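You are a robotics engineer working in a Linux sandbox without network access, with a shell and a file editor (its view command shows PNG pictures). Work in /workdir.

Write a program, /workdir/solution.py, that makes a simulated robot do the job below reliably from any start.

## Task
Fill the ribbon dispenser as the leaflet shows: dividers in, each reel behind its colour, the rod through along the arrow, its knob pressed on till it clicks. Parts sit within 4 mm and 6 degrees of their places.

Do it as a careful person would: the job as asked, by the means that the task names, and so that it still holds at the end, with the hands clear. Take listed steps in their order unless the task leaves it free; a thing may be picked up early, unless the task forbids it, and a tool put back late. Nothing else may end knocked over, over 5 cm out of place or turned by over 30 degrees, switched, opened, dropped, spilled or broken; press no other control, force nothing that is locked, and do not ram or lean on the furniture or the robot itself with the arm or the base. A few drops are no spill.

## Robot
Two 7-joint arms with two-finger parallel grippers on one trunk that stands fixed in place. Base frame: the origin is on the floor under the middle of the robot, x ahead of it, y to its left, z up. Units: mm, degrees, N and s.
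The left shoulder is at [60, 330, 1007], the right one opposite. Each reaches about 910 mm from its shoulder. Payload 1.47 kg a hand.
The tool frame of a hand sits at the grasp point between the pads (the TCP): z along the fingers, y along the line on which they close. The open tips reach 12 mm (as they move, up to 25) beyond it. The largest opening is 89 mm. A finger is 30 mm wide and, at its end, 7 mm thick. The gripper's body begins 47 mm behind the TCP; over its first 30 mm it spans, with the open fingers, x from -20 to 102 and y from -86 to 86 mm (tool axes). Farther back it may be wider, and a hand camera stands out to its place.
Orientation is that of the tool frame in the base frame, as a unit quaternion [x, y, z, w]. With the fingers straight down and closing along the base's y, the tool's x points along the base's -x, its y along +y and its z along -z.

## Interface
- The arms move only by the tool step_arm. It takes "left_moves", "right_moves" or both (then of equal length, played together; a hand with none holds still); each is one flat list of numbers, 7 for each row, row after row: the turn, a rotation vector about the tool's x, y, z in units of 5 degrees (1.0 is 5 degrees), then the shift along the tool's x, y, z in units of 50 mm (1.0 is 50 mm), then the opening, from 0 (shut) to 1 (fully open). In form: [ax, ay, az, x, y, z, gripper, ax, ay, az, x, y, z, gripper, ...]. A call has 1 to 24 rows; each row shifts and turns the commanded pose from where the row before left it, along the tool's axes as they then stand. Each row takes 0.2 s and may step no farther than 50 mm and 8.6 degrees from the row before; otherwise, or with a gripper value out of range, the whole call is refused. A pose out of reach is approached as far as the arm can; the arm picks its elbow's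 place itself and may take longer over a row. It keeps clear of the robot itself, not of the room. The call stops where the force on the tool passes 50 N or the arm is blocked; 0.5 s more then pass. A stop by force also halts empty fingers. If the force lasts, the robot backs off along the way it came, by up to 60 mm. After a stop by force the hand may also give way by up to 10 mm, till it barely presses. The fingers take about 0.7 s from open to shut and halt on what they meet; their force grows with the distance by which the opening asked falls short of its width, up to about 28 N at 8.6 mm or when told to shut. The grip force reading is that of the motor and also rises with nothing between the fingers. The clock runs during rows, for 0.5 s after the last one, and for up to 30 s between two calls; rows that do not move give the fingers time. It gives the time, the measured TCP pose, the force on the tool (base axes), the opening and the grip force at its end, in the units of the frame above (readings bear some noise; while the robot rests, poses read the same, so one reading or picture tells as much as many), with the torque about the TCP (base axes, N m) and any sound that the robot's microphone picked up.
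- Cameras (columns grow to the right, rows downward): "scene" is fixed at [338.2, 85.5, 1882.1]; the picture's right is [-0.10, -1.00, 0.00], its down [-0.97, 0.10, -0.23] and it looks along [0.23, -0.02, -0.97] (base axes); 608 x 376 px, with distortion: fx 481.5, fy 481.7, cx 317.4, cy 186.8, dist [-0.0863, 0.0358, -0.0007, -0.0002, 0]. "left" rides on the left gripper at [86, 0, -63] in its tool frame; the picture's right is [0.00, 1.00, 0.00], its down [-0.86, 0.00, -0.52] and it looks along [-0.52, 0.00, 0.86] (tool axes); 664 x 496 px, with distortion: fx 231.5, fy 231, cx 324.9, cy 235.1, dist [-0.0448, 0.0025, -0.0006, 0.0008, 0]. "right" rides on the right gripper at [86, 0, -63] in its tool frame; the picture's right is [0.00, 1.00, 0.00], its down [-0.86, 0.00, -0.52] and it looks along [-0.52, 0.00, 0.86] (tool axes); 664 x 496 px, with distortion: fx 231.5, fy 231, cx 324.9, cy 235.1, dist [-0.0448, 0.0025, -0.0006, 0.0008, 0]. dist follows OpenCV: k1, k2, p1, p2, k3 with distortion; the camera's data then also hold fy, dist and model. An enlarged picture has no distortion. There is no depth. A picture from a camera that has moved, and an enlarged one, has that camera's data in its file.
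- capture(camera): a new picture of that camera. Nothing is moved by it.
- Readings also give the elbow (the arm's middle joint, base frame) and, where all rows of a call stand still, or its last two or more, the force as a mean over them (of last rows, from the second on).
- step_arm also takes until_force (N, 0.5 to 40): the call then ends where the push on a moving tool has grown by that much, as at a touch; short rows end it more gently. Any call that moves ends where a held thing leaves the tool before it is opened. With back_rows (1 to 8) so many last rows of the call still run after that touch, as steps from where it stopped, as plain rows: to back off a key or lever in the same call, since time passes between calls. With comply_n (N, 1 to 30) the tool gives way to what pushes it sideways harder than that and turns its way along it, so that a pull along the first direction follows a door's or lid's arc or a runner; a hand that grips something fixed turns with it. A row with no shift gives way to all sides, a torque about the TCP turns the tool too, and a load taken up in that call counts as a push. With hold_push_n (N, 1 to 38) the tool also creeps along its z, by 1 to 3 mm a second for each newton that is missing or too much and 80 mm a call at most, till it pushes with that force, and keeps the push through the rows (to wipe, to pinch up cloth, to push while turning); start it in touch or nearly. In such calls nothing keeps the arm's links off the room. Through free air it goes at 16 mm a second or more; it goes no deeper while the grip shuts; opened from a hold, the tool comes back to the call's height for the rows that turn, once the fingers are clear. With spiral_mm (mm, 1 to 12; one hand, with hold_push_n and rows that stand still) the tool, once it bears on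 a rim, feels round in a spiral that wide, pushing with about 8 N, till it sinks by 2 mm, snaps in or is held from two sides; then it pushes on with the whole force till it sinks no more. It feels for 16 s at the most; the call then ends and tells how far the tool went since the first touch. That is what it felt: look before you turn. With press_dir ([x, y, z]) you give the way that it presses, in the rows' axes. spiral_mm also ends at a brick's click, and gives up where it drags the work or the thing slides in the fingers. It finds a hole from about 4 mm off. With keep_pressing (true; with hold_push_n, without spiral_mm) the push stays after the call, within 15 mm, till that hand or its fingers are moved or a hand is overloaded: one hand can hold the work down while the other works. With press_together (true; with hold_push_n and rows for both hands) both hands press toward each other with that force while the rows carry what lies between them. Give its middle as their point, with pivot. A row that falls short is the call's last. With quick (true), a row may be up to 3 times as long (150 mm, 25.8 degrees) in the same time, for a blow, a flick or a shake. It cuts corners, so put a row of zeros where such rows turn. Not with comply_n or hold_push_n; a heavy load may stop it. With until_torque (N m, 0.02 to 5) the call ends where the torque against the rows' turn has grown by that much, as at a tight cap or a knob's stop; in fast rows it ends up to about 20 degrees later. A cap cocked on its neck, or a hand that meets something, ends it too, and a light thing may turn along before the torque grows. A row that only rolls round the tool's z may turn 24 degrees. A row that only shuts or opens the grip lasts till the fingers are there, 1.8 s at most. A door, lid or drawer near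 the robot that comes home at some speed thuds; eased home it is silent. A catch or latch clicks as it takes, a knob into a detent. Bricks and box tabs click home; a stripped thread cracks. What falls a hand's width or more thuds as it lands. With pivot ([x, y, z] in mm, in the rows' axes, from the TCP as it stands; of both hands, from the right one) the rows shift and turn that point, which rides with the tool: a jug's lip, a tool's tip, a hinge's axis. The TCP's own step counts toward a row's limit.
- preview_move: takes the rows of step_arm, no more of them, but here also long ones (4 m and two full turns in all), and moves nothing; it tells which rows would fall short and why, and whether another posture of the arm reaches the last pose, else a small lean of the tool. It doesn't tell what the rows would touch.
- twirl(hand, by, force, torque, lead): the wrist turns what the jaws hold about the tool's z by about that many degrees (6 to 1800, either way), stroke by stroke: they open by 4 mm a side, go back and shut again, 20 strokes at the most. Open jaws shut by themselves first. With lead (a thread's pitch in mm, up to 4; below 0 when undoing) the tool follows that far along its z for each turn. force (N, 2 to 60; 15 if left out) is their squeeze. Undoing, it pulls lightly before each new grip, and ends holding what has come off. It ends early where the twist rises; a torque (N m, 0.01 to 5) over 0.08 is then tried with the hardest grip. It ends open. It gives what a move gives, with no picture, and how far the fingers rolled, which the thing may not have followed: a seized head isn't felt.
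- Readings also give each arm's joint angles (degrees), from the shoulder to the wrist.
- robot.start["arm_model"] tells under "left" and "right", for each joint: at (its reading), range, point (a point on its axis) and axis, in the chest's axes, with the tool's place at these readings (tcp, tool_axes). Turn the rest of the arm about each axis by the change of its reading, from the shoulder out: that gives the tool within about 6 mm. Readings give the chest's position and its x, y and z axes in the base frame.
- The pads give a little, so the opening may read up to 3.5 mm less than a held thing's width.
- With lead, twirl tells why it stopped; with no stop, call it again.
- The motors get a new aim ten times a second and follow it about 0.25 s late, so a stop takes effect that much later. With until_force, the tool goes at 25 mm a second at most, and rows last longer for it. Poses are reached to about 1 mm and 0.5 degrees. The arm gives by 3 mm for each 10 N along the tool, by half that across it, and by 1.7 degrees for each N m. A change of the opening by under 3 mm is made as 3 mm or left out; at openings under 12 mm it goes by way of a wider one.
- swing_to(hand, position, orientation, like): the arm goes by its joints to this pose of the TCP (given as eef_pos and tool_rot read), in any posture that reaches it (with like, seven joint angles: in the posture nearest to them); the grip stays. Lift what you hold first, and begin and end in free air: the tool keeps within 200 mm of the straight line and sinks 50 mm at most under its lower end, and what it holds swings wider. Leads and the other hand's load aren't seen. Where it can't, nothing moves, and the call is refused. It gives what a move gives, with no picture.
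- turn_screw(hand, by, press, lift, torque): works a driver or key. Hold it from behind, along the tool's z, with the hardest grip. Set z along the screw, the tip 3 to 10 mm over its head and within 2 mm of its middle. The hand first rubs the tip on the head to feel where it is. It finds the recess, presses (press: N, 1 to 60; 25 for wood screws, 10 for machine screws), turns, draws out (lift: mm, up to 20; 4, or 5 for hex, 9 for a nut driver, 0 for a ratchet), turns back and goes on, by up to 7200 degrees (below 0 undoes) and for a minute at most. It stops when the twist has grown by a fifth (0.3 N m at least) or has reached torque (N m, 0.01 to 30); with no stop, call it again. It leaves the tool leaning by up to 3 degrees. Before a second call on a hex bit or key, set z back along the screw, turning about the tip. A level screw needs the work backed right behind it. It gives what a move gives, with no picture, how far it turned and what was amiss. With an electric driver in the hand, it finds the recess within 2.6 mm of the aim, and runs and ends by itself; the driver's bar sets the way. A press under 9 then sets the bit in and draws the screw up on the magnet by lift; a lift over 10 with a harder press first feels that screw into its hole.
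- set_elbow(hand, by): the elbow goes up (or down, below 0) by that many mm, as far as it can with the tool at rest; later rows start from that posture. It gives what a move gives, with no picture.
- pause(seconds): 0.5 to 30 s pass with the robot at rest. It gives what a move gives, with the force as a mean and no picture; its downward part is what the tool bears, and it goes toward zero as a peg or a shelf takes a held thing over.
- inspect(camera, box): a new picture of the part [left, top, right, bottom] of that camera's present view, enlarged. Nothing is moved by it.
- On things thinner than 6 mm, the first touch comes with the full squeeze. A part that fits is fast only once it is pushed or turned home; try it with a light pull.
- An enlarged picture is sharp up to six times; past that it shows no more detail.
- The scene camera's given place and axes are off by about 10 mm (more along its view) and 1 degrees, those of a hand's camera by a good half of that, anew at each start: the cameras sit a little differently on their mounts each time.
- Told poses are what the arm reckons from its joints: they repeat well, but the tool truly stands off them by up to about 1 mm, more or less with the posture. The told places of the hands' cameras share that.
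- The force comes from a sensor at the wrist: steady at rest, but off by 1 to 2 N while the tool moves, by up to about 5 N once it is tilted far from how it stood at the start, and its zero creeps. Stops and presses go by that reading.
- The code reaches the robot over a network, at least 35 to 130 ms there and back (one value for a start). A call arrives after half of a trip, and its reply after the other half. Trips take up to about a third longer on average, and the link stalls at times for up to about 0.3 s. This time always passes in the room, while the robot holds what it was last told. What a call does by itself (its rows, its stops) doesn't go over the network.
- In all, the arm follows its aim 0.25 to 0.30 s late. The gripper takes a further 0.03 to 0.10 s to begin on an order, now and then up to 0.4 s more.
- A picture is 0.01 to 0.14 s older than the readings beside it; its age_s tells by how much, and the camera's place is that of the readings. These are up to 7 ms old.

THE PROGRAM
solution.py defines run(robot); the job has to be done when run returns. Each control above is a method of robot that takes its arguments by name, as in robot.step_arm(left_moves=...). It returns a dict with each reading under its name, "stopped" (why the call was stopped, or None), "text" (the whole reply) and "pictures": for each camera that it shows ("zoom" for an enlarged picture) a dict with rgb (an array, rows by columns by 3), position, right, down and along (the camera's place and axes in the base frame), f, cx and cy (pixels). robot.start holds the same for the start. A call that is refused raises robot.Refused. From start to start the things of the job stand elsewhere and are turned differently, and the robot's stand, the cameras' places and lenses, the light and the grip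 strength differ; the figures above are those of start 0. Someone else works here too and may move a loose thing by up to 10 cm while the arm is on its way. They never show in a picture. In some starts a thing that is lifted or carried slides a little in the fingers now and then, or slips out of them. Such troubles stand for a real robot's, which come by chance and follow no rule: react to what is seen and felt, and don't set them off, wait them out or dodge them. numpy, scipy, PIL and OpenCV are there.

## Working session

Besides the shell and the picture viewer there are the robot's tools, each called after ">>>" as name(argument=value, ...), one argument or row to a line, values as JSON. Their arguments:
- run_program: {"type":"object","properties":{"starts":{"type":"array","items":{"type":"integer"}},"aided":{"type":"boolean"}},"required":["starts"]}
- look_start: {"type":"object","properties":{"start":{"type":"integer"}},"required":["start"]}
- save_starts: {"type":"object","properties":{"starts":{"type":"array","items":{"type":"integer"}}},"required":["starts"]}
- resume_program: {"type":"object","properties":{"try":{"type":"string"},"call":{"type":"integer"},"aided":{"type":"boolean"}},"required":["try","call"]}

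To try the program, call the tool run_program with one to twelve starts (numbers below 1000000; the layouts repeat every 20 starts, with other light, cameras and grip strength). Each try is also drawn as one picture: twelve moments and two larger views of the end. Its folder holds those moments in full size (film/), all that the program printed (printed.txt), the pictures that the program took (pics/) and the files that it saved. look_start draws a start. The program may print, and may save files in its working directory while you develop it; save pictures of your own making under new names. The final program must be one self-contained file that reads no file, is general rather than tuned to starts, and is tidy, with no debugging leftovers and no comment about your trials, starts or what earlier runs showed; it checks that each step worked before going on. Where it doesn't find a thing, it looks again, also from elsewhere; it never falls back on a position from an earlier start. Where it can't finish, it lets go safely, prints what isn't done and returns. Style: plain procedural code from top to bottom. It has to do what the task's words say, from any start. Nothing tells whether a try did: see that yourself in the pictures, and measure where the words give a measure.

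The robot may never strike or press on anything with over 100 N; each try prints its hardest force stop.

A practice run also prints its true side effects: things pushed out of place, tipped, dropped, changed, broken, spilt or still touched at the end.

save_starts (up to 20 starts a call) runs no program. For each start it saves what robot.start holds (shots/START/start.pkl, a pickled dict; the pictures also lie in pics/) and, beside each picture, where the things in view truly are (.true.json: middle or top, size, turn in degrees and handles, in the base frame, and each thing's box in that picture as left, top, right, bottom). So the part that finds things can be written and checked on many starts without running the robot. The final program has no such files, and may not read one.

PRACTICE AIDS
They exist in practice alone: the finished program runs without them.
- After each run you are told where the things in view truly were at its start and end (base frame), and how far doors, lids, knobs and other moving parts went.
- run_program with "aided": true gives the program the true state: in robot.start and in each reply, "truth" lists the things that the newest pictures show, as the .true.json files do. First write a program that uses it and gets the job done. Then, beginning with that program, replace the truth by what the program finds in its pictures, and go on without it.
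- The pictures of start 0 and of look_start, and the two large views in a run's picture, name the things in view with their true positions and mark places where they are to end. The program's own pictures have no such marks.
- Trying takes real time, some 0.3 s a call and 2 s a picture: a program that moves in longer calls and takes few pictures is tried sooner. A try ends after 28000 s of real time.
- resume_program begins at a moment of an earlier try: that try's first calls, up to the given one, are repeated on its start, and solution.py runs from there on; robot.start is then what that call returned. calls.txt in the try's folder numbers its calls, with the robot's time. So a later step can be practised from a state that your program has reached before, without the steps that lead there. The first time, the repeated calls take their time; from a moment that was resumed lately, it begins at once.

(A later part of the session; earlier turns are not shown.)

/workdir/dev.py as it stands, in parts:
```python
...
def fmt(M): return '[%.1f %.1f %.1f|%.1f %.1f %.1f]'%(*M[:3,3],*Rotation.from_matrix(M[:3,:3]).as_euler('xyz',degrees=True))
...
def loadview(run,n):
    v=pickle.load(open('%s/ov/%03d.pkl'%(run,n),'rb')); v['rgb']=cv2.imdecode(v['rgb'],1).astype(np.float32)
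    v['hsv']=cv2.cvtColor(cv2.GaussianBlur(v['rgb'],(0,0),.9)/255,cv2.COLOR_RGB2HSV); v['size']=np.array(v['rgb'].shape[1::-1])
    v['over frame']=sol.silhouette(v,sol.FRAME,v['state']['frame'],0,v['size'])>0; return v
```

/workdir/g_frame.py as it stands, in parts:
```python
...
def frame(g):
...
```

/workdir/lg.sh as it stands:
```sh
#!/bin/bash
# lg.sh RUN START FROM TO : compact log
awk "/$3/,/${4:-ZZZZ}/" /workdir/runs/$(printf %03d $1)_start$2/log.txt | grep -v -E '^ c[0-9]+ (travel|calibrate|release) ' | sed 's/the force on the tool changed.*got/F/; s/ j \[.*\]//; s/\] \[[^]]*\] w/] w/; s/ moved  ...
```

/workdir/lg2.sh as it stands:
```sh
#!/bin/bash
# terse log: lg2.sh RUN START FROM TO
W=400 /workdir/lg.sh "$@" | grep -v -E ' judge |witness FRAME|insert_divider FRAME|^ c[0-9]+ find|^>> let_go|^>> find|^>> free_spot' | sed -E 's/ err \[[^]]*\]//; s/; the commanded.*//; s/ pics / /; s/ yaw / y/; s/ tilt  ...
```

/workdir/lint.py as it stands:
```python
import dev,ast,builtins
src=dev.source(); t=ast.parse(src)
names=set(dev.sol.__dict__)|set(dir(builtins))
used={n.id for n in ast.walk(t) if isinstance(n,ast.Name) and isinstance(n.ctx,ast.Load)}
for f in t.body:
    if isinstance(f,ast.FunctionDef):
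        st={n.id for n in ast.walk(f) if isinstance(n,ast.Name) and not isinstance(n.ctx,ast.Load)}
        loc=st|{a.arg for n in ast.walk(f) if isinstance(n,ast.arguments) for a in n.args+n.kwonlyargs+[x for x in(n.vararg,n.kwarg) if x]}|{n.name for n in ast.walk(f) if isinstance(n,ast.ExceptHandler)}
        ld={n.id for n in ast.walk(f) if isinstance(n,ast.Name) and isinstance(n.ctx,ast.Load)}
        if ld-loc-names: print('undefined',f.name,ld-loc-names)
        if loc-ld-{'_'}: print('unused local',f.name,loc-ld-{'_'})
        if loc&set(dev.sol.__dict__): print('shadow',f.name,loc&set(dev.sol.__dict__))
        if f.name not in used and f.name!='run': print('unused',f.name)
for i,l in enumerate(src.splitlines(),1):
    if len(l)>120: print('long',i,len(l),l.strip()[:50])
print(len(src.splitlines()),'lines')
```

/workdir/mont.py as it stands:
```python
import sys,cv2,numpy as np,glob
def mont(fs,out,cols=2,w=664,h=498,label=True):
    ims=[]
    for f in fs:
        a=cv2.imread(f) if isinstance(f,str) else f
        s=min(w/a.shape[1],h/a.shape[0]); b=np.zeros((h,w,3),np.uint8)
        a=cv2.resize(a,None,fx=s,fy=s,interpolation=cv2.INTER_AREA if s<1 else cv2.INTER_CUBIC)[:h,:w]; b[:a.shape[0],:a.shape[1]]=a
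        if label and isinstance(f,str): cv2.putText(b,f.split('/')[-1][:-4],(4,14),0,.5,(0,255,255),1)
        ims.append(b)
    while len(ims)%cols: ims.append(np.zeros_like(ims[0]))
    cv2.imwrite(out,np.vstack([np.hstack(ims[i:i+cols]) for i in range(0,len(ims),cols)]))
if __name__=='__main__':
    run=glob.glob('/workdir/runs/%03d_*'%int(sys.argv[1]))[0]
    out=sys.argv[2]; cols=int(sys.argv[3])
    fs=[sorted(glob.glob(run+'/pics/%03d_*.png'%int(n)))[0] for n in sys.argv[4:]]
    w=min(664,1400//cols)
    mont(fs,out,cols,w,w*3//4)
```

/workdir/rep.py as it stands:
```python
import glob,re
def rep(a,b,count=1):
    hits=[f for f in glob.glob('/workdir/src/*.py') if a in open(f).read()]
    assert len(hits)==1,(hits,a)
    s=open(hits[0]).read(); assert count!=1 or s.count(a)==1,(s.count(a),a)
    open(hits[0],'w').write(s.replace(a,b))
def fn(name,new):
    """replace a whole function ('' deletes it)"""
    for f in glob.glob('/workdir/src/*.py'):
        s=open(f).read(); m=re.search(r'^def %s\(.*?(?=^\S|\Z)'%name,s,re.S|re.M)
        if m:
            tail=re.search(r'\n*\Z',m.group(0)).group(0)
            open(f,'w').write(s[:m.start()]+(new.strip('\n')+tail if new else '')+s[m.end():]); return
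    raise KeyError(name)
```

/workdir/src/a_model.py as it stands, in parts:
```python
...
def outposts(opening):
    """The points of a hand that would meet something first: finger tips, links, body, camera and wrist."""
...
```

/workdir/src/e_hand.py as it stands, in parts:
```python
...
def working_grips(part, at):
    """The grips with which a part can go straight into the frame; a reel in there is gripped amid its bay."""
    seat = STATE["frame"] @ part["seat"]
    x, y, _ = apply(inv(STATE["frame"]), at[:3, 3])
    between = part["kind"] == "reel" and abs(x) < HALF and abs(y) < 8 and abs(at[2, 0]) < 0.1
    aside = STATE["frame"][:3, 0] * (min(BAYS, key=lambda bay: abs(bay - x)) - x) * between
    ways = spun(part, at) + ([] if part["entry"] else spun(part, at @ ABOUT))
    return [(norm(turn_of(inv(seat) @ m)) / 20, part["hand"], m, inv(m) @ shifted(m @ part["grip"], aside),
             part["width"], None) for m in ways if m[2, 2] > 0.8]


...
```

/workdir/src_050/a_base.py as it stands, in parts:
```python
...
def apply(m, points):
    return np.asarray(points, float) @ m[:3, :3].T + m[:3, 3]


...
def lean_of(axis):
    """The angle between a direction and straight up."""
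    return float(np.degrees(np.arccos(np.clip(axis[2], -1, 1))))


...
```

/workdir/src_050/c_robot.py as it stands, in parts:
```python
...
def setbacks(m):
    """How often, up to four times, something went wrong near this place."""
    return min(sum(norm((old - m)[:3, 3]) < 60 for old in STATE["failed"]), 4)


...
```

```bash
cd /workdir; python - <<'E'
import cv2,numpy as np,glob
fs=[glob.glob('runs/052_start1000/ov/f%03d_*.jpg'%n)[-1] for n in (204,205,206)]
ims=[cv2.resize(cv2.imread(f),(620,465)) for f in fs]
cv2.imwrite('my/r1000.png',np.hstack(ims))
E
W=175 ./lg2.sh 52 1000 'INJECT rod' 'ZZZ' | grep -E 'take l|TRUE' | head -30
```

```text
 TRUE 874 rod [560, 307, 757] 177 90 was [594. 330. 763.]
>> take left rod
 c890 take l: [566.8 430.9 811. ] h87 w 34.9 F [0.3, 0.1, 0.1] 
 c891 take l: [567.2 431. 788.6] h87 w 34.4 F [-0.2, 0, 1.7] STOP
>> take left rod
 c915 take l: [567.8 430.8 810.8] h87 w 34.9 F [0.3, 0, 0.4] 
 c916 take l: [567.3 431.1 788.6] h87 w 34.9 F [0.2, 0.2, 0.9] STOP
>> take left rod
 c940 take l: [567.3 431.1 811.1] h87 w 34.9 F [0.5, 0, 0.4] 
 c941 take l: [567.6 431.4 788.7] h87 w 34.9 F [-0.1, -0.2, 1.4] STOP
>> take left rod
 c965 take l: [567. 431.2 811.3] h87 w 34.9 F [0.3, 0, 0.5] 
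 c966 take l: [567.2 431.5 788.2] h87 w 34.9 F [-0.4, 0.4, 1.7] STOP
>> take left rod
 c990 take l: [567.4 430.7 810.7] h87 w 34.9 F [0.4, -0.1, 0.3] 
 c991 take l: [567.9 431.2 788.6] h87 w 35.1 F [0.9, 0, 1.3] STOP
>> take left rod
 c1015 take l: [567.2 431.5 811.2] h87 w 34.9 F [0.4, -0.1, 0.2] 
 c1016 take l: [567.6 431.5 788.5] h87 w 34.9 F [-0.6, 0, 1.6] STOP
>> take left rod
 c1040 take l: [567.4 430.8 811.6] h87 w 35.1 F [0.5, 0, 0.3] 
 c1041 take l: [567.7 431.6 788.5] h87 w 35.1 F [-0.5, 0, 1.3] STOP
>> take left rod
 c1065 take l: [566.9 430.3 811.4] h87 w 34.4 F [0.2, -0.2, 0.3] 
 c1066 take l: [567.6 430.4 788.6] h87 w 34.4 F [-0.5, 0, 1.7] STOP
>> take left rod
 c1090 take l: [566.8 430.8 811.5] h87 w 34.9 F [0.7, 0.1, 0] 
 c1091 take l: [567.6 431.3 788.5] h87 w 34.9 F [-0.8, -0.1, 1.5] STOP
```

View /workdir/my/r1000.png

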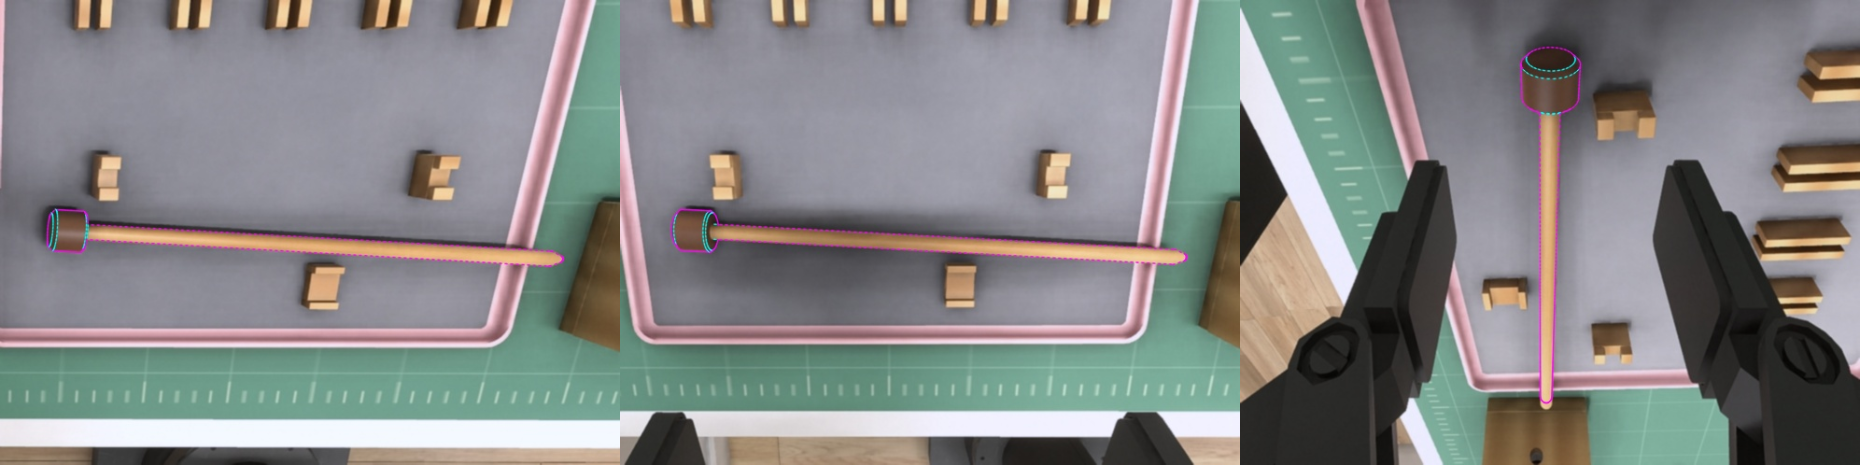

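```bash
cd /workdir; n=0; for f in runs/0[1-5][0-9]_start*/printed.txt; do grep -q injected $f && continue; n=$((n+1)); grep -h 'slipped out' $f | sed -E 's/Trouble: the //; s/ [0-9] / /; s/(red|orange|yellow|green|blue|purple) //' | sort -u ; done | sort | uniq -c; ls -d runs/0[1-5][0-9]_start* | wc -l; grep -L injected runs/0[1-5][0-9]_start*/printed.txt | wc -l; for f in $(grep -L injected runs/0[2-5][0-9]_start*/printed.txt); do grep -q 'slipped' $f && echo $f $(grep -h 'slipped out' $f | sed -E 's/Trouble: the //; s/ slipped out.//' | tr '\n' ','); done; echo; for f in $(grep -l 'injected drop: rod' runs/*/printed.txt); do echo $f $(sed -n '/injected drop: rod/,$p' $f | cut -c1-60 | uniq -c | tr '\n' '|' | sed 's/  */ /g' | cut -c1-260); done
```

```text
     19 divider slipped out.
      5 frame slipped out.
      2 knob slipped out.
229
173
runs/023_start104/printed.txt divider 3,
runs/023_start110/printed.txt divider 1,divider 1,
runs/024_start104/printed.txt knob,
runs/025_start117/printed.txt divider 2,divider 4,
runs/025_start119/printed.txt divider 1,divider 4,
runs/025_start120/printed.txt divider 2,
runs/028_start120/printed.txt divider 2,divider 5,divider 4,
runs/029_start120/printed.txt frame,
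runs/029_start131/printed.txt divider 1,
runs/034_start202/printed.txt divider 1,
runs/034_start203/printed.txt frame,
runs/038_start234/printed.txt divider 2,
runs/039_start223/printed.txt frame,
runs/039_start229/printed.txt divider 1,divider 1,divider 1,divider 1,
runs/050_start1006/printed.txt divider 1,divider 1,
runs/051_start225/printed.txt divider 2,

runs/022_start13/printed.txt 1 (injected drop: rod)| 1 Trouble: the rod slipped out.| 1 (injected drop: knob)| 1 Trouble: the knob slipped out.| 1 The dispenser is filled.|
runs/022_start15/printed.txt 1 (injected drop: rod)| 1 Trouble: the rod slipped out.| 1 The dispenser is filled.|
runs/022_start6/printed.txt 1 (injected drop: rod)| 1 Trouble: the rod slipped out.| 1 The dispenser is filled.|
runs/022_start7/printed.txt 1 (injected drop: rod)| 1 Trouble: the rod slipped out.| 1 Trouble: the knob slipped out.| 1 Trouble: the fingers did not shut on the knob.| 1 Trouble: the knob's ends are not to be seen.| 1 The dispenser is filled.|
runs/033_start144/printed.txt 1 (injected drop: rod)| 1 Trouble: the rod slipped out.| 1 The dispenser is filled.|
runs/033_start146/printed.txt 1 (injected drop: rod)| 1 Trouble: the rod slipped out.| 1 (injected drop: knob)| 1 Trouble: the knob slipped out.| 7 Trouble: the knob is not to be found.| 1 Stopped: the knob does not go into its place. Not done: knob|
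runs/033_start150/printed.txt 1 (injected drop: rod)| 1 Trouble: the rod slipped out.| 1 (injected drop: knob)| 1 Trouble: the knob slipped out.| 1 The dispenser is filled.|
runs/033_start151/printed.txt 1 (injected drop: rod)| 1 Trouble: the rod slipped out.| 1 The dispenser is filled.|
runs/052_start1000/printed.txt 1 (injected drop: rod)| 1 Trouble: the rod slipped out.| 9 Trouble: the fingers met something beside the rod.| 9 Trouble: the rod lies where no hand can take it.| 1 Stopped: the rod does not go into its place. Not done: rod, |
runs/052_start1008/printed.txt 1 (injected drop: rod)| 1 Trouble: the rod slipped out.| 1 Trouble: the fingers met something beside the knob.| 1 The dispenser is filled.|
runs/052_start1017/printed.txt 1 (injected drop: rod)| 1 Trouble: the rod slipped out.| 1 The dispenser is filled.|
```

```bash
cd /workdir; cat > e5.py <<'E'
from rep import *
rep('''    """The grips with which a part can go straight into the frame; a reel in there is gripped amid its bay."""''',
'''    """The grips with which a part can go straight into the frame. A reel in there is gripped amid its bay; on the
    rod's head the fingers shift along after a setback, to miss what stands beside it."""''')
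rep(''' - x) * between
''',''' - x) * between
    aside += at[:3, 0] * (0, -10, 8, 0, -13)[setbacks(at)] * (part["kind"] == "rod")
''')
E
python e5.py; python lint.py; W=150 ./lg2.sh 52 1000 'INJECT divider' '>> insert_reel' | grep -v -E 'insert_divider l|regard|^>> (check|put_down|take)' | head -110
```

```text
1653 lines
INJECT divider carry 249
 ! call 249 injected []
 c249 carry l: [532. 102.6 873.7] h0 w 0 F [0.5, -0.4, -0.5] STOP
 c250 carry l: [532. 102.7 873.7] h0 w 0 F [0.4, -0.2, -0.6] 
PRINT Trouble: the divider 5 slipped out.
 TRUE 257 divider [534, 103, 781] -90 19 was [539. 65. 773.]
<< check 4 0.95/0.5 0.91/0.7 0.95/0.8 0.95/0.7 0.77/1.2
>> insert_divider divider 5
 fit60 recognise DIV [261] q1.04 [533.9 102.2 784.7|0.2 0.1 92.9] vs [-0.1 -0.8 0.7] y-90 t19
 fit61 recognise DIV [261, 263] q0.83 [532.4 101.2 781|0 0.1 92.9] vs [-1.6 -1.8 -3. ] y-90 t19
<< find [532.4 101.2 781|0 0.1 92.9]
 fit62 review DIV [266] q0.46 [531 103.1 781.6|-0 -0.1 -87.3] vs [-3. 0.1 -2.4] y-90 t19
 c267 take l: [525.1 103.3 838. ] h3 w 27.6 F [0.5, -0.3, -0.4] 
 c268 take l: [524.8 102.5 798.5] h3 w 27.6 F [0.4, -0.2, -0.6] 
 c269 take l: [524.8 102.4 798.7] h3 w 4.1 F [0.5, -0.2, 0.1] 
 ! call 270 stopped in row 7 (left hand): the held thing left the tool
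 c270 carry l: [524.8 102.7 873.7] h3 w 0 F [0.5, -0.1, -0.4] STOP
 c271 carry l: [524.8 102.7 873.7] h3 w 0 F [0.5, 0, -0.6] 
PRINT Trouble: the divider 5 slipped out.
 TRUE 278 divider [529, 113, 762] 0 93 was [534. 103. 781.]
<< check 4 0.95/0.5 0.88/0.7 0.95/0.8 0.92/0.7 0.25/4.9
>> insert_divider divider 5
 fit64 recognise DIV [282] q1.03 [530.5 117.1 765.8|151.7 72.2 -123.2] vs [1.3 1.2 4.7] y0 t93
 fit65 recognise DIV [282, 284] q0.99 [528.8 115.5 761.1|97.8 72.2 179.2] vs [-0.6 -0.4 -0.8] y0 t93
<< find [528.8 115.5 761.1|97.8 72.2 179.2]
>> make_room divider 5
<< free_spot [644 108 766.5|0 0 -90.2]
 fit66 review DIV [287] q0.78 [537.9 64.5 775.4|-0.3 -0 -89.9] vs [-1.2 -0.5 -0.6] y-90 t0
 c288 take l: [537.7 64.6 835.7] h-0 w 28 F [0.3, 0.3, 0.1] 
 c289 take l: [538.4 64.4 796.5] h-0 w 28 F [0.4, 0, 0.6] 
 c290 take l: [538.4 64.4 796.6] h-0 w 4.1 F [0.4, 0.1, 0.5] 
 c291 carry l: [537.8 65. 877.8] h-0 w 4.1 F [0.4, 0.1, -0.1] 
 c292 carry l: [644.3 107.9 877.9] h-0 w 4.1 F [0.3, 0.1, 0.4] 
 c293 put_down l: [644.4 108. 807.5] h-0 w 4.1 F [0.3, 0.2, 0.5] 
 ! call 294 stopped in row 9 (left hand): F []
 c294 put_down l: [644.7 108. 786.9] h-0 w 4.1 F [0.2, -0.1, 0.7] STOP
 TRUE 300 divider [646, 108, 763] -90 0 was [534. 103. 781.]
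 fit68 recognise DIV [304] q1.03 [529.8 117.5 766|157 70.9 -117.3] vs [0.7 1.7 4.9] y0 t93
 fit69 recognise DIV [304, 306] q0.99 [529 115.6 761.2|98 72.1 179.3] vs [-0.4 -0.3 -0.6] y0 t93
<< find [529 115.6 761.2|98 72.1 179.3]
>> make_room divider 5
<< free_spot [644 28 766.5|0 0 -90.1]
 fit70 review DIV [309] q0.83 [538.5 26.7 775.6|-0.3 0 -90.2] vs [-0.5 -0.3 -0.4] y-90 t0
 c310 take l: [538.5 26.7 835.5] h-0 w 27.6 F [0.1, 0.3, 0.5] 
 c311 take l: [539. 26.9 796.6] h-0 w 27.6 F [0.1, 0.1, 0.6] 
 c312 take l: [539. 26.9 796.7] h-0 w 4.1 F [0.2, 0.1, 0.6] 
 c313 carry l: [539. 26.6 877.8] h-0 w 4.1 F [0.4, 0.5, 0.4] 
 c314 carry l: [644.5 28.5 878. ] h0 w 4.1 F [0.3, 0.3, 0.2] 
 c315 put_down l: [644.2 28.5 807. ] h0 w 4.1 F [0.4, 0.3, 0.5] 
 ! call 316 stopped in row 9 (left hand): F []
 c316 put_down l: [644.7 27.9 787.1] h-0 w 4.1 F [0.4, 0.4, 1.1] STOP
 TRUE 322 divider [645, 28, 763] -90 0 was [646. 108. 763.]
 fit72 recognise DIV [326] q1.03 [531.3 117.6 765.8|156.7 70.9 -117.6] vs [1.1 1.7 4.7] y0 t93
 fit73 recognise DIV [326, 328] q1.00 [529.9 115.9 761.6|98.9 72.2 -179.6] vs [-0.5 -0. -0.2] y0 t93
<< find [529.9 115.9 761.6|98.9 72.2 -179.6]
>> make_room divider 5
>> nudge
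 ! call 331 stopped in row 6 (left hand): F []
 c331 nudge l: [539.5 116.1 789.8] h0 w 0 F [0.2, 0.7, 1.5] STOP
 c332 nudge l: [539.6 95.5 789.4] h-0 w 0 F [0.2, 1.6, 3.3] 
 c333 nudge l: [538.8 95.8 858.9] h0 w 0 F [0.2, 0.3, 0.3] 
 TRUE 337 divider [528, 109, 762] 0 93 was [529. 113. 762.]
 fit75 recognise DIV [341] q1.03 [529 113.8 765.5|154.9 70.2 -118.8] vs [0.9 2. 4.4] y0 t93
 fit76 recognise DIV [341, 343] q1.00 [527.9 112 761.2|97.7 72.2 179.7] vs [-0.5 0. -0.7] y0 t93
<< find [527.9 112 761.2|97.7 72.2 179.7]
<< free_spot [532 556 752|97.7 72.2 89.7]
 fit77 review DIV [346] q0.90 [528.2 112.2 762.1|98.1 71.9 -179.9] vs [-0.2 0.2 0.2] y0 t93
 fit78 review DIV [346, 341, 343] q0.74 [528.1 112.2 761.4|102.5 71.5 -175.2] vs [-0.3 0.2 -0.4] y0 t93
 c347 take l: [519.5 94.2 815.5] h-120 w 74.8 F [0, 0.5, 0.8] 
 c348 take l: [519.1 94.4 775. ] h-119 w 74.8 F [0.3, 0.2, 0.7] 
 c349 take l: [521.9 93.1 787.9] h-119 w 34.9 F [-2.6, 1.5, 14.3] STOP
 ! call 350 stopped in row 4 (left hand): the held thing left the tool
 c350 carry l: [519.4 94.6 834. ] h-119 w 4.1 F [0.3, 0.2, 0.5] STOP
 c351 carry l: [519.5 94.6 833.9] h-119 w 4.1 F [0.1, 0.4, 0.6] 
PRINT Trouble: the divider 5 did not get to its place.
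<< free_spot None
 ! call 352 stopped in row 3 (left hand): F []
 c352 let_go l: [519.6 94.9 829.7] h-119 w 4.1 F [0.1, 0.3, 0.6] STOP
 TRUE 360 divider [530, 114, 781] -29 90 was [534. 103. 781.]
 TRUE 360 divider [537, -53, 773] -92 0 was [539. -49. 773.]
<< check 2 0.92/0.7 0.90/0.6 0.11/0.5 0.19/1 0.23/2.3
>> insert_divider divider 3
 fit80 recognise DIV [364] q0.96 [531.4 115.9 781.7|90.1 -0.1 150.5] vs [-0. -0.8 0.7] y-29 t90
 fit81 recognise DIV [364, 366] q0.94 [531.4 115.9 781.4|90 -0 150.6] vs [-0.1 -0.7 0.4] y-29 t90
<< find [531.4 115.9 781.4|90 -0 150.6]
<< free_spot [628 -52 771.4|90 0 -89.4]
 fit82 review DIV [369] q0.96 [531.2 116.1 779.6|88.6 -0.2 151.3] vs [-0.2 -0.5 -1.5] y-29 t90
 fit83 review DIV [369, 364, 366] q0.81 [531.4 115.9 781.4|90 -0 150.7] vs [-0. -0.7 0.4] y-29 t90
 c370 take l: [529.8 113.9 845.1] h-119 w 28 F [0.3, 0.3, 0.4] 
 c371 take l: [529.9 113.3 804.8] h-119 w 28 F [0.2, 0.2, 0.8] 
 c372 take l: [530.1 113.4 804.9] h-119 w 4.1 F [0.3, 0.2, 0.6] 
 c373 carry l: [529.8 113.6 885.3] h-119 w 4.1 F [0.1, 0.5, 0.3] 
 c374 carry l: [580.5 30.1 884.5] h-60 w 4.1 F [0.2, 0.3, 0.7] 
 c376 carry l: [631. -51.8 885.8] h1 w 4.1 F [0, 0.4, 0.4] 
 c377 put_down l: [631. -51.1 814. ] h1 w 4.1 F [0.2, 0.2, 0.4] 
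 ! call 378 stopped in row 9 (left hand): F []
 c378 put_down l: [631.3 -52.3 794.9] h1 w 4.1 F [0.7, 0.3, 0.9] STOP
 TRUE 384 divider [631, -52, 771] 91 90 was [645. 28. 763.]
 fit84 recognise DIV [385] q0.26 [539.5 -36.5 785.3|-24.2 29.4 -105.8] vs [ 1.7 17.2 9.9] y-92 t0
 fit85 recognise DIV [386] q0.10 [525.1 -95.3 739.1|90 90 0] vs [-11.9 -40.3 -33.9] y-92 t0
 fit86 recognise DIV [387] q0.72 [636.9 -55.3 769|-0.1 -0.1 90.5] vs [ 5.9 -3.3 -5. ] y91 t90
 fit87 recognise DIV [387, 389] q0.74 [637.7 -53.7 775.6|-0 -0 90.5] vs [ 6.7 -1.7 1.6] y91 t90
<< find [637.7 -53.7 775.6|-0 -0 90.5]
 fit88 review DIV [392] q0.84 [636.1 -52.5 776.3|0 0 -89.5] vs [ 5.1 -0.5 2.3] y91 t90
 c393 take l: [629.8 -52. 832.8] h0 w 28 F [0.6, -0.2, 0] 
 c394 take l: [630.9 -53. 793.3] h0 w 28 F [0.3, -0.4, 0.1] 
 c395 take l: [630.9 -53. 793.3] h0 w 4.1 F [0.2, -0.3, 0.1] 
 c396 carry l: [630.7 -52.5 873.5] h0 w 4.1 F [0.4, -0.2, -0.4] 
 c397 carry l: [533.7 23.1 873.6] h-2 w 4.1 F [0.4, -0.2, -0.2] 
 TRUE 398 divider [534, 23, 851] 89 90 was [538. 26. 855.]
```

>>> run_program(
  starts=[1000],
  aided=true,
)

```text
start 1000: the program ran to its end; ended at 2197 s after 1373 calls; force stops 0; side effects: tee basket was pushed out of place; picture: runs/053_start1000/film.png
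truly, at the start (base frame, mm): dispenser frame middle [581.0, -10.0, 768.0], turned 153.0 degrees; ribbon divider middle [687.0, 426.0, 768.0], turned -90.0 degrees; ribbon divider middle [687.0, 378.0, 768.0], turned -90.0 degrees; ribbon divider middle [687.0, 330.0, 768.0], turned -90.0 degrees; ribbon divider middle [687.0, 282.0, 768.0], turned -90.0 degrees; ribbon divider middle [687.0, 234.0, 768.0], turned -90.0 degrees; blue satin reel middle [670.0, -260.0, 771.0], turned -180.0 degrees; yellow satin reel middle [560.0, -335.0, 771.0], turned -180.0 degrees; red satin reel middle [560.0, -185.0, 771.0], turned 180.0 degrees; green satin reel middle [670.0, -185.0, 771.0], turned 180.0 degrees; purple satin reel middle [670.0, -335.0, 771.0], turned -180.0 degrees; orange satin reel middle [560.0, -260.0, 771.0], turned 180.0 degrees; ribbon rod middle [594.0, 330.0, 763.0], turned 0.0 degrees; rod end knob middle [535.0, 290.0, 762.0], turned -82.0 degrees; white reel tray middle [630.0, -260.0, 746.0], turned -90.0 degrees; pink parts tray middle [635.0, 330.0, 752.0], turned -90.0 degrees
truly, at the end (base frame, mm): dispenser frame middle [541.0, -58.0, 768.0], turned -91.0 degrees; ribbon divider middle [541.0, -58.0, 773.0], turned -91.0 degrees; ribbon divider middle [541.0, 18.0, 773.0], turned -91.0 degrees; ribbon divider middle [541.0, -20.0, 773.0], turned -91.0 degrees; ribbon divider middle [541.0, -134.0, 773.0], turned -91.0 degrees; ribbon divider middle [541.0, -96.0, 773.0], turned -91.0 degrees; blue satin reel middle [541.0, 37.0, 776.0], turned 179.0 degrees; yellow satin reel middle [542.0, -1.0, 776.0], turned 179.0 degrees; red satin reel middle [539.0, -39.0, 776.0], turned 179.0 degrees; green satin reel middle [543.0, -77.0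, 776.0], turned 180.0 degrees; purple satin reel middle [541.0, -115.0, 776.0], turned 179.0 degrees; orange satin reel middle [541.0, -152.0, 776.0], turned 179.0 degrees; ribbon rod middle [635.0, 325.0, 753.0], turned 159.0 degrees; rod end knob middle [519.0, -468.0, 754.0], turned 117.0 degrees; white reel tray middle [620.0, -424.0, 746.0], turned -56.0 degrees; pink parts tray middle [627.0, 319.0, 752.0], turned -94.0 degrees
(injected drop: divider)
Trouble: the divider 5 slipped out.
(injected drop: reel)
Trouble: the red reel slipped out.
(injected drop: knob)
Trouble: the knob slipped out.
Trouble: the fingers met something beside the rod.
Trouble: the frame is not where it was.
Trouble: the right hand was stopped, or lost what it held.
Trouble: the fingers met something beside the rod.
Trouble: the fingers met something beside the rod.
Trouble: the fingers met something beside the rod.
Trouble: the fingers met something beside the rod.
Trouble: the fingers met something beside the rod.
Trouble: the fingers met something beside the rod.
Trouble: the fingers met something beside the rod.
Trouble: the rod lies where no hand can take it.
Trouble: the rod lies where no hand can take it.
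Trouble: the rod lies where no hand can take it.
Trouble: the rod lies where no hand can take it.
Trouble: the fingers met something beside the rod.
Trouble: the rod lies where no hand can take it.
Trouble: the rod lies where no hand can take it.
Trouble: the rod lies where no hand can take it.
Trouble: the rod lies where no hand can take it.
Trouble: the rod lies where no hand can take it.
Trouble: the rod lies where no hand can take it.
Stopped: the rod does not go into its place. Not done: rod, knob.
```

```bash
cd /workdir; W=165 ./lg2.sh 53 1000 '>> insert_rod' 'ZZZ' | head -120
```

```text
>> insert_rod rod
>> clear_line knob
 fit111 recognise KNOB [480] q0.93 [533.9 287.9 756.2|0 -0.1 89] vs [-1.1 -2.1 -5.8] y-85 t89
 fit112 recognise KNOB [480, 482] q0.86 [535.3 289.6 762.7|-0 0 85.7] vs [ 0.3 -0.4 0.7] y-85 t89
<< find [535.3 289.6 762.7|-0 0 85.7]
>> face_hole knob
 fit113 face_hole KNOB [485] q0.87 [535 290.2 761.4|0 0.8 89.9] vs [-0. 0.2 -0.6] y-85 t89
 fit114 face_hole KNOB [489] q0.96 [534.5 289.8 761.9|-0 -0.6 -90.2] vs [-0.5 -0.2 -0.1] y-85 t89
<< face_hole [535.3 289.6 762.7|0 -0 -94.3]
<< free_spot [660 -20 751.1|0 0 -124.3]
>> take left knob
 fit115 review KNOB [493] q1.00 [535.1 289.3 761.9|-0 -0 -90.2] vs [ 0.1 -0.7 -0.1] y-85 t89
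 c494 take l: [535.1 275.1 819.8] h90 w 34.9 F [0.5, 0.2, -0.3] 
 c495 take l: [535.9 274.5 780.4] h90 w 34.9 F [0.2, 0.1, -0.2] 
 c496 take l: [535.8 274.4 780.4] h90 w 22 F [0.2, 0.2, -0.6] 
INJECT knob lift 498
 ! call 498 injected []
 c498 carry l: [535.3 275.4 840.9] h90 w 0 F [0.3, 0.3, -0.7] STOP
 c499 carry l: [535.3 275.4 840.9] h90 w 0 F [0.3, 0.2, -0.5] 
PRINT Trouble: the knob slipped out.
>> check left
 TRUE 506 rod end knob [536, 313, 754] -92 0 was [535. 290. 762.]
<< check 11 0.83/0.5 0.91/0.7 0.93/0.6 0.82/0.4 0.74/0.5 0.91/1.2 0.76/0.9 0.69/0.8 0.74/0.5 0.74/0.7 0.69/0.4 0.00/0.5
>> insert_rod rod
>> clear_line knob
 fit117 recognise KNOB [510] q0.95 [536.4 312.6 754.8|58 -89.9 76.6] vs [ 0.4 -0.4 0.8] y-92 t0
 fit118 recognise KNOB [510, 512] q1.01 [535.8 312.3 753.3|-123.9 90 -120.9] vs [-0.2 -0.7 -0.7] y-92 t0
<< find [535.8 312.3 753.3|-123.9 90 -120.9]
>> face_hole knob
<< face_hole [535.8 312.3 753.3|-123.9 90 -120.9]
<< free_spot [532 -484 751.1|0 0 -40.9]
>> take right knob
 fit119 review KNOB [517] q0.79 [536.8 312.8 753.7|-171.4 90 87] vs [ 0.8 -0.2 -0.3] y-92 t0
 c518 take r: [534. 298.6 810.8] h-101 w 34.9 F [-0.2, -0.6, -0.1] 
 c519 take r: [534.7 299.1 774. ] h-101 w 35.1 F [0, -1, 2.8] 
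 c520 take r: [535.7 299.2 774.8] h-102 w 24.4 F [1.5, -0.3, 3.4] 
 c521 take r: [535.3 298.7 773.7] h-102 w 34.9 F [0.5, -2, 3.2] 
 c522 take r: [534.4 299.1 773.9] h-101 w 34.9 F [0, -1.3, 0.9] 
 c523 take r: [534.2 299.3 774.4] h-101 w 24.8 F [0, -0.5, 1.4] 
 c524 carry r: [534.3 299.2 842.3] h-101 w 20.9 F [-0.4, -0.7, -0.2] 
 c525 carry r: [534.3 299.1 842. ] h-101 w 20.9 F [-0.2, -0.8, -0.1] 
>> put_down right
 c527 carry r: [526.8 -22.7 841.7] h-76 w 20.9 F [0, 3.9, 3.7] 
 c530 carry r: [ 518.3 -390. 837.3] h-47 w 20.9 F [-0.3, 2, 0.5] 
 c532 carry r: [ 516.7 -470.2 836.8] h-41 w 20.9 F [-0.1, 2.3, 0.6] 
 TRUE 533 dispenser frame [456, -331, 768] -146 0 was [538. 25. 768.]
 TRUE 533 divider [457, -331, 773] -146 0 was [538. -51. 773.]
 TRUE 533 divider [519, -289, 773] -146 0 was [ 457. -331. 773.]
 TRUE 533 divider [488, -310, 773] -146 0 was [ 457. -331. 773.]
 TRUE 533 divider [393, -373, 773] -146 0 was [ 457. -331. 773.]
 TRUE 533 divider [425, -352, 773] -146 0 was [ 457. -331. 773.]
 TRUE 533 blue satin reel [531, -285, 776] 124 90 was [537. 120. 776.]
 TRUE 533 yellow satin reel [506, -301, 776] 124 90 was [538. 82. 776.]
 TRUE 533 red satin reel [473, -322, 776] 124 90 was [538. 44. 776.]
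 TRUE 533 green satin reel [442, -343, 776] 124 90 was [538. 6. 776.]
 TRUE 533 purple satin reel [410, -364, 776] 124 90 was [538. -32. 776.]
 TRUE 533 orange satin reel [379, -386, 776] 124 90 was [538. -70. 776.]
 TRUE 533 rod [635, 325, 753] 159 92 was [594. 330. 763.]
 TRUE 533 rod end knob [536, -487, 823] 49 91 was [536. 313. 754.]
 TRUE 533 white reel tray [619, -423, 746] -56 0 was [ 630. -260. 746.]
 TRUE 533 pink parts tray [627, 319, 752] -94 0 was [635. 330. 752.]
 fit120 regard KNOB [533] q0.51 [536.3 -486.9 823.9|0 0.2 -40.6] vs [0.3 0.1 0.9] y49 t91
 ! call 534 stopped in row 6 (right hand): F []
 c534 put_down r: [ 512.9 -467.6 786.5] h-41 w 20.9 F [0, 2, 0.4] STOP
 TRUE 540 rod end knob [518, -467, 754] 117 180 was [ 536. -487. 823.]
 fit121 recognise KNOB [541] q1.07 [517.5 -467.6 753.8|-42.3 89.9 -17.7] vs [-0.5 -0.6 -0.2] y117 t180
 TRUE 543 yellow t-shirt [845, -613, 780] None None was [ 800. -530. 780.]
 fit122 recognise KNOB [541, 543] q1.05 [517.7 -467.5 754.8|143.2 89.8 -144.2] vs [-0.3 -0.5 0.8] y117 t180
<< find [517.7 -467.5 754.8|143.2 89.8 -144.2]
>> start_rod rod
 fit123 recognise ROD [549] q1.09 [661.9 440.4 751.3|0 0.1 -103.5] vs [-0.7 0.1 -2. ] y159 t92
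 fit124 recognise ROD [549, 551] q0.99 [661.8 439.7 754.4|0 0.9 -103.4] vs [-0.7 -0.5 -0.4] y159 t92
<< find [661.8 439.7 754.4|0 0.9 -103.4]
>> take left rod
 fit125 review ROD [554] q0.96 [661.5 438.7 754.1|0 1.2 -103.4] vs [-1. -1.5 -1.3] y159 t92
 c555 take l: [663. 445.2 810. ] h77 w 34.9 F [0, 0.1, 0.2] 
 ! call 556 stopped in row 6 (left hand): F []
 c556 take l: [663.7 444.8 777.2] h77 w 35.1 F [-0.5, 0.4, 1.1] STOP
PRINT Trouble: the fingers met something beside the rod.
>> check left
 fit126 locate_frame:overview FRAME [564] q0.00 [538.6 24.8 775.4|-0.2 -0 -90.1] vs [ 82.5 355.7 -0.6] y-146 t0
 fit127 locate_frame:overview FRAME [564] q0.00 [538.6 24.8 775.4|-0.2 -0 -90.1] vs [ 82.5 355.7 -0.6] y-146 t0
PRINT Trouble: the frame is not where it was.
 fit128 recognise FRAME [570] q0.38 [521 -288.9 774.9|-0.7 -0.1 34] vs [65.1 42. -1.1] y-146 t0
 fit129 recognise FRAME [611] q0.47 [412.6 -165.8 777.1|0 -0 90] vs [-43.4 165.2 1.1] y-146 t0
 fit130 recognise FRAME [611, 613] q0.48 [412.4 -155.4 776.3|0 0.2 90] vs [-43.6 175.6 0.3] y-146 t0
 fit131 recognise FRAME [652] q0.63 [456 -331.2 775.6|0.1 0.1 33.9] vs [-0. -0.3 -0.4] y-146 t0
 fit132 recognise FRAME [652, 654] q0.72 [456 -331.5 776|0 0.2 33.8] vs [-0. -0.5 -0. ] y-146 t0
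<< find [456 -331.5 776|0 0.2 33.8]
>> move_frame
>> workplace
>> survey
<< [('front', 438), ('back', 788), ('wall', 684), ('end', -643)]
<< workplace [538.7 -58 776.1|0 0 -90]
 fit133 locate_frame:move_frame FRAME [668] q0.60 [455.8 -331.2 775.3|-0 -0.1 -146.2] vs [-0.2 -0.2 -0.7] y-146 t0
 fit134 locate_frame:move_frame FRAME [668] q0.60 [455.8 -331.2 775.3|-0 -0.1 -146.2] vs [-0.2 -0.2 -0.7] y-146 t0
 c669 move_frame r: [ 455.5 -331. 823. ] h-146 w 88.3 F [-0.1, 0.6, 0.2] 
 fit135 locate_frame:move_frame FRAME [670] q0.62 [456 -331 775.6|-0 -0.1 -146.2] vs [ 0. -0. -0.4] y-146 t0
 fit136 locate_frame:move_frame FRAME [670] q0.62 [456 -331 775.6|-0 -0.1 -146.2] vs [ 0. -0. -0.4] y-146 t0
 c671 move_frame r: [ 456.1 -330.8 767.8] h-146 w 88.3 F [-0.4, 0.7, 0.1] 
 c672 move_frame r: [ 457.4 -330.9 770.3] h-146 w 74.1 F [0.5, 0.6, 4.3] 
 c674 move_frame r: [539.8 -58.8 786.4] h-90 w 74.1 F [-0.3, 0.7, -3.1] 
 ! call 675 stopped in row 7 (right hand): F []
 c675 move_frame r: [539.8 -57.9 770.6] h-90 w 74.1 F [-0.5, 0.4, -1.8] STOP
 TRUE 683 dispenser frame [540, -58, 768] -90 0 was [ 456. -331. 768.]
 TRUE 683 divider [540, -58, 773] -90 0 was [538. -51. 773.]
 TRUE 683 divider [541, 18, 773] -90 0 was [538. 25. 773.]
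 TRUE 683 divider [540, -20, 773] -90 0 was [538. -13. 773.]
 TRUE 683 divider [540, -134, 773] -90 0 was [540. -58. 773.]
 TRUE 683 divider [540, -96, 773] -90 0 was [540. -58. 773.]
 TRUE 683 blue satin reel [541, 30, 776] 180 90 was [ 531. -285. 776.]
 TRUE 683 yellow satin reel [545, 0, 776] 180 90 was [ 506. -301. 776.]
 TRUE 683 red satin reel [544, -39, 776] 180 90 was [ 473. -322. 776.]
 TRUE 683 green satin reel [544, -76, 776] 180 90 was [ 442. -343. 776.]
 TRUE 683 purple satin reel [544, -115, 776] 180 90 was [ 410. -364. 776.]
 TRUE 683 orange satin reel [544, -153, 776] 180 90 was [ 379. -386. 776.]
<< check 5 0.72/0.5 0.79/0.6 0.86/0.5 0.74/0.3 0.46/0.8 0.77/7.4 0.81/4.3 0.89/4.3 0.77/4.1 0.81/4.2 0.78/4.1 0.00/1.6
>> insert_reel blue reel
 fit138 recognise REEL [690] q1.09 [540.2 29.5 775.2|-0 0 89.6] vs [-0.8 -0.5 -0.8] y180 t90
 fit139 recognise REEL [690, 692] q0.96 [540.4 29.5 775.3|-0.1 -0 89.5] vs [-0.6 -0.5 -0.7] y180 t90
```

View /workdir/runs/053_start1000/film.png

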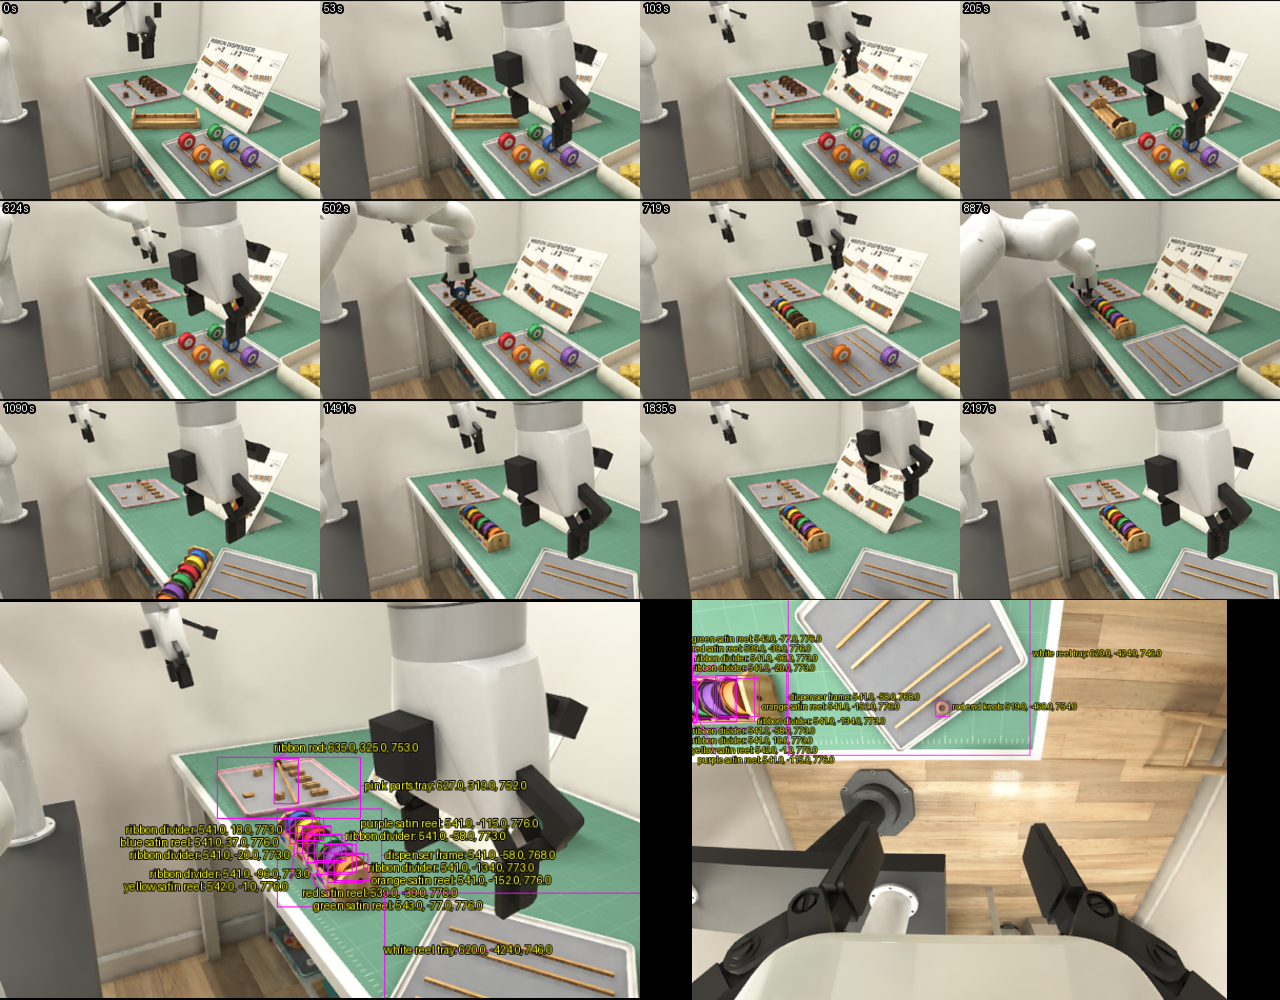

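```bash
cd /workdir; grep -E '^ c(51[5-9]|52[0-9]|53[0-4]) ' runs/053_start1000/log.txt | cut -c1-200; python - <<'E'
from dev import *
run='runs/053_start1000'
for n in (517,533):
    v=loadview(run,n); T=v['tool']; print(n,fmt(T),'z axis',T[:3,2],'x axis',T[:3,0],'lean',lean_of(-T[:3,2]))
    P=apply(T,outposts(22)); k=np.argsort(P[:,2])[:5]; print(np.c_[outposts(22)[k],P[k,2]-T[2,3]])
    print('camera pts',apply(T,[(102,25,-47),(102,-25,-47),(102,25,-85),(116,0,-72)])[:,2]-T[2,3])
E
ls runs/053_start1000/film; grep -E '^(51[5-9]|52[0-9]|53[0-4]) ' runs/053_start1000/calls.txt | tr '\n' ';'
```

```text
 c516 travel r: [532.4 298.2 836.3] h-101 err [-0.78 -0.21  0.09] [ 0.07 -0.03 -0.05] w 54.7 F [-0.3, -0.8, -0.2] j [ 49  57   3  63  21  35 136] 
 c518 take r: [534.  298.6 810.8] h-101 err [ 0.06 -0.29 -0.76] [0.1 0.  0.2] w 34.9 F [-0.2, -0.6, -0.1] j [ 49  59   3  62  21  33 136] 
 c519 take r: [534.7 299.1 774. ] h-101 err [0.77 0.21 2.44] [ 0.17 -0.08  0.18] w 35.1 F [0.0, -1.0, 2.8] j [ 49  64   4  61  22  30 134] 
 c520 take r: [535.7 299.2 774.8] h-102  w 24.4 F [1.5, -0.3, 3.4] j [ 49  64   4  61  22  31 135] 
 c521 take r: [535.3 298.7 773.7] h-102  w 34.9 F [0.5, -2.0, 3.2] j [ 49  64   4  61  22  30 135] 
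 c522 take r: [534.4 299.1 773.9] h-101 err [-0.75  0.2  -1.85] [-0.08  0.17  0.02] w 34.9 F [0.0, -1.3, 0.9] j [ 49  64   4  61  22  31 135] 
 c523 take r: [534.2 299.3 774.4] h-101  w 24.8 F [0.0, -0.5, 1.4] j [ 49  64   4  61  22  31 135] 
 c524 carry r: [534.3 299.2 842.3] h-101 err [-0.19  0.05 -0.04] [-0.14 -0.18 -0.05] w 20.9 F [-0.4, -0.7, -0.2] j [ 50  57   2  62  21  36 138] 
 c525 carry r: [534.3 299.1 842. ] h-101  w 20.9 F [-0.2, -0.8, -0.1] j [ 50  57   2  62  21  36 138] 
 c527 carry r: [526.8 -22.7 841.7] h-76 err [0.04 2.2  1.65] [0.15 0.04 0.1 ] w 20.9 F [0.0, 3.9, 3.7] j [ 44  27 -10 102  -3  54 113] 
 c530 carry r: [ 518.3 -390.   837.3] h-47 err [ 0.06 -0.56 -0.12] [-0.11  0.08  0.  ] w 20.9 F [-0.3, 2.0, 0.5] j [ 28   6 -25 144 -98  35 140] 
 c532 carry r: [ 516.7 -470.2  836.8] h-41 err [ 0.36  0.25 -0.03] [0.12 0.1  0.26] w 20.9 F [-0.1, 2.3, 0.6] j [   0    6   -9  147 -133   38  158] 
 c534 put_down r: [ 512.9 -467.6  786.5] h-41 err [ 0.4  -0.46  2.53] [-0.12 -0.31 -0.08] w 20.9 F [0.0, 2.0, 0.4] j [   0   16   -7  146 -137   45  168] STOP
517 [532.4 298.2 836.3|-180.0 30.0 -100.9] z axis [ 0.1   0.49 -0.87] x axis [-0.16 -0.85 -0.5 ] lean 30.04712892153378
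[[ 15.    18.    24.01 -28.3 ]
 [ 15.    12.    24.01 -28.3 ]
 [ 15.   -12.    24.01 -28.3 ]
 [ 15.   -18.    24.01 -28.29]
 [  7.5   18.    24.01 -24.54]]
camera pts [-10.39 -10.39  22.5    4.24]
533 [516.7 -470.2 836.8|-180.0 -59.8 -40.7] z axis [ 0.66 -0.56 -0.5 ] x axis [ 0.38 -0.33  0.86] lean 59.84412021926557
[[-15.    18.    24.01 -25.04]
 [-15.    12.    24.01 -25.04]
 [-15.   -12.    24.01 -25.03]
 [-15.   -18.    24.01 -25.03]
 [ -7.5   18.    24.01 -18.56]]
camera pts [111.8  111.82 130.88 136.47]
00_0s.png
01_53s.png
02_103s.png
03_205s.png
04_324s.png
05_502s.png
06_719s.png
07_887s.png
08_1090s.png
09_1491s.png
10_1835s.png
11_2197s.png
515 878.4 s swing_to;516 880.0 s step_arm;517 880.0 s inspect;518 881.2 s step_arm;519 883.8 s step_arm;520 885.2 s step_arm;521 886.6 s step_arm;522 887.8 s step_arm;523 889.2 s step_arm;524 891.4 s step_arm;525 892.6 s step_arm;526 898.1 s step_arm;527 899.3 s step_arm;528 900.3 s swing_to;529 905.6 s step_arm;530 907.2 s step_arm;531 908.5 s swing_to;532 910.8 s step_arm;533 910.9 s inspect;534 914.0 s step_arm;
```

```bash
cd /workdir; for f in $(grep -L injected runs/0[1-5][0-9]_start*/printed.txt); do grep -h 'Trouble' $f | sed -E 's/Trouble: the //; s/ [0-9] / /; s/ [0-9]\././; s/(red|orange|yellow|green|blue|purple) //' | sort -u ; done | sort | uniq -c | sort -rn | head -40; echo; for f in $(grep -L injected runs/0[1-5][0-9]_start*/printed.txt); do grep -l 'rod' $f; done | tr '\n' ' '
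```

```text
     19 divider slipped out.
     13 frame is not where it was.
      9 divider is not where it was.
      8 fingers did not shut on the frame.
      8 fingers did not shut on the divider.
      7 fingers met something beside the divider.
      5 reel does not sit in the fingers as it should.
      5 frame slipped out.
      4 rod is not where it was.
      4 frame does not stay in its place.
      4 fingers did not shut on the knob.
      4 divider does not sit in the fingers as it should.
      4 divider does not go into its slot.
      3 knob is not to be found.
      3 knob did not get to its place.
      3 divider is not to be found.
      3 Trouble: something heavy came up with the divider.
      2 rod does not go through.
      2 reel is not to be found.
      2 knob slipped out.
      2 knob is not where it was.
      2 frame is not to be found.
      2 frame has been moved.
      2 fingers met something beside the reel.
      2 divider lies where no hand can take it.
      2 Trouble: swing_to was refused: it found no way there; nothing moved.
      1 two cameras see the frame at different places.
      1 rod met something before the frame.
      1 rod is not to be found.
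      1 rod does not sit in its place.
      1 right arm does not reach [ 717. -118.  814.].
      1 right arm does not reach [ 717. -117.  814.].
      1 right arm does not reach [ 387. -120.  826.].
      1 right arm does not reach [ 387. -119.  826.].
      1 right arm does not reach [ 369. -101.  874.].
      1 right arm does not reach [ 292. -168.  826.].
      1 reel has slid in the fingers.
      1 reel does not go down between the dividers.
      1 left hand was stopped, or lost what it held.
      1 left camera does not show its fingers and the mat clearly.

runs/012_start1/printed.txt runs/013_start2/printed.txt runs/014_start10/printed.txt runs/014_start14/printed.txt runs/014_start2/printed.txt runs/014_start3/printed.txt runs/014_start7/printed.txt runs/015_start13/printed.txt runs/015_start14/printed.txt runs/015_start7/printed.txt runs/016_start11/printed.txt runs/016_start13/printed.txt runs/016_start15/printed.txt runs/016_start16/printed.txt runs/016_start17/printed.txt runs/016_start6/printed.txt runs/017_start16/printed.txt runs/021_start5/printed.txt runs/023_start110/printed.txt runs/024_start114/printed.txt runs/025_start120/printed.txt runs/028_start120/printed.txt runs/039_start229/printed.txt runs/050_start1006/printed.txt 
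```

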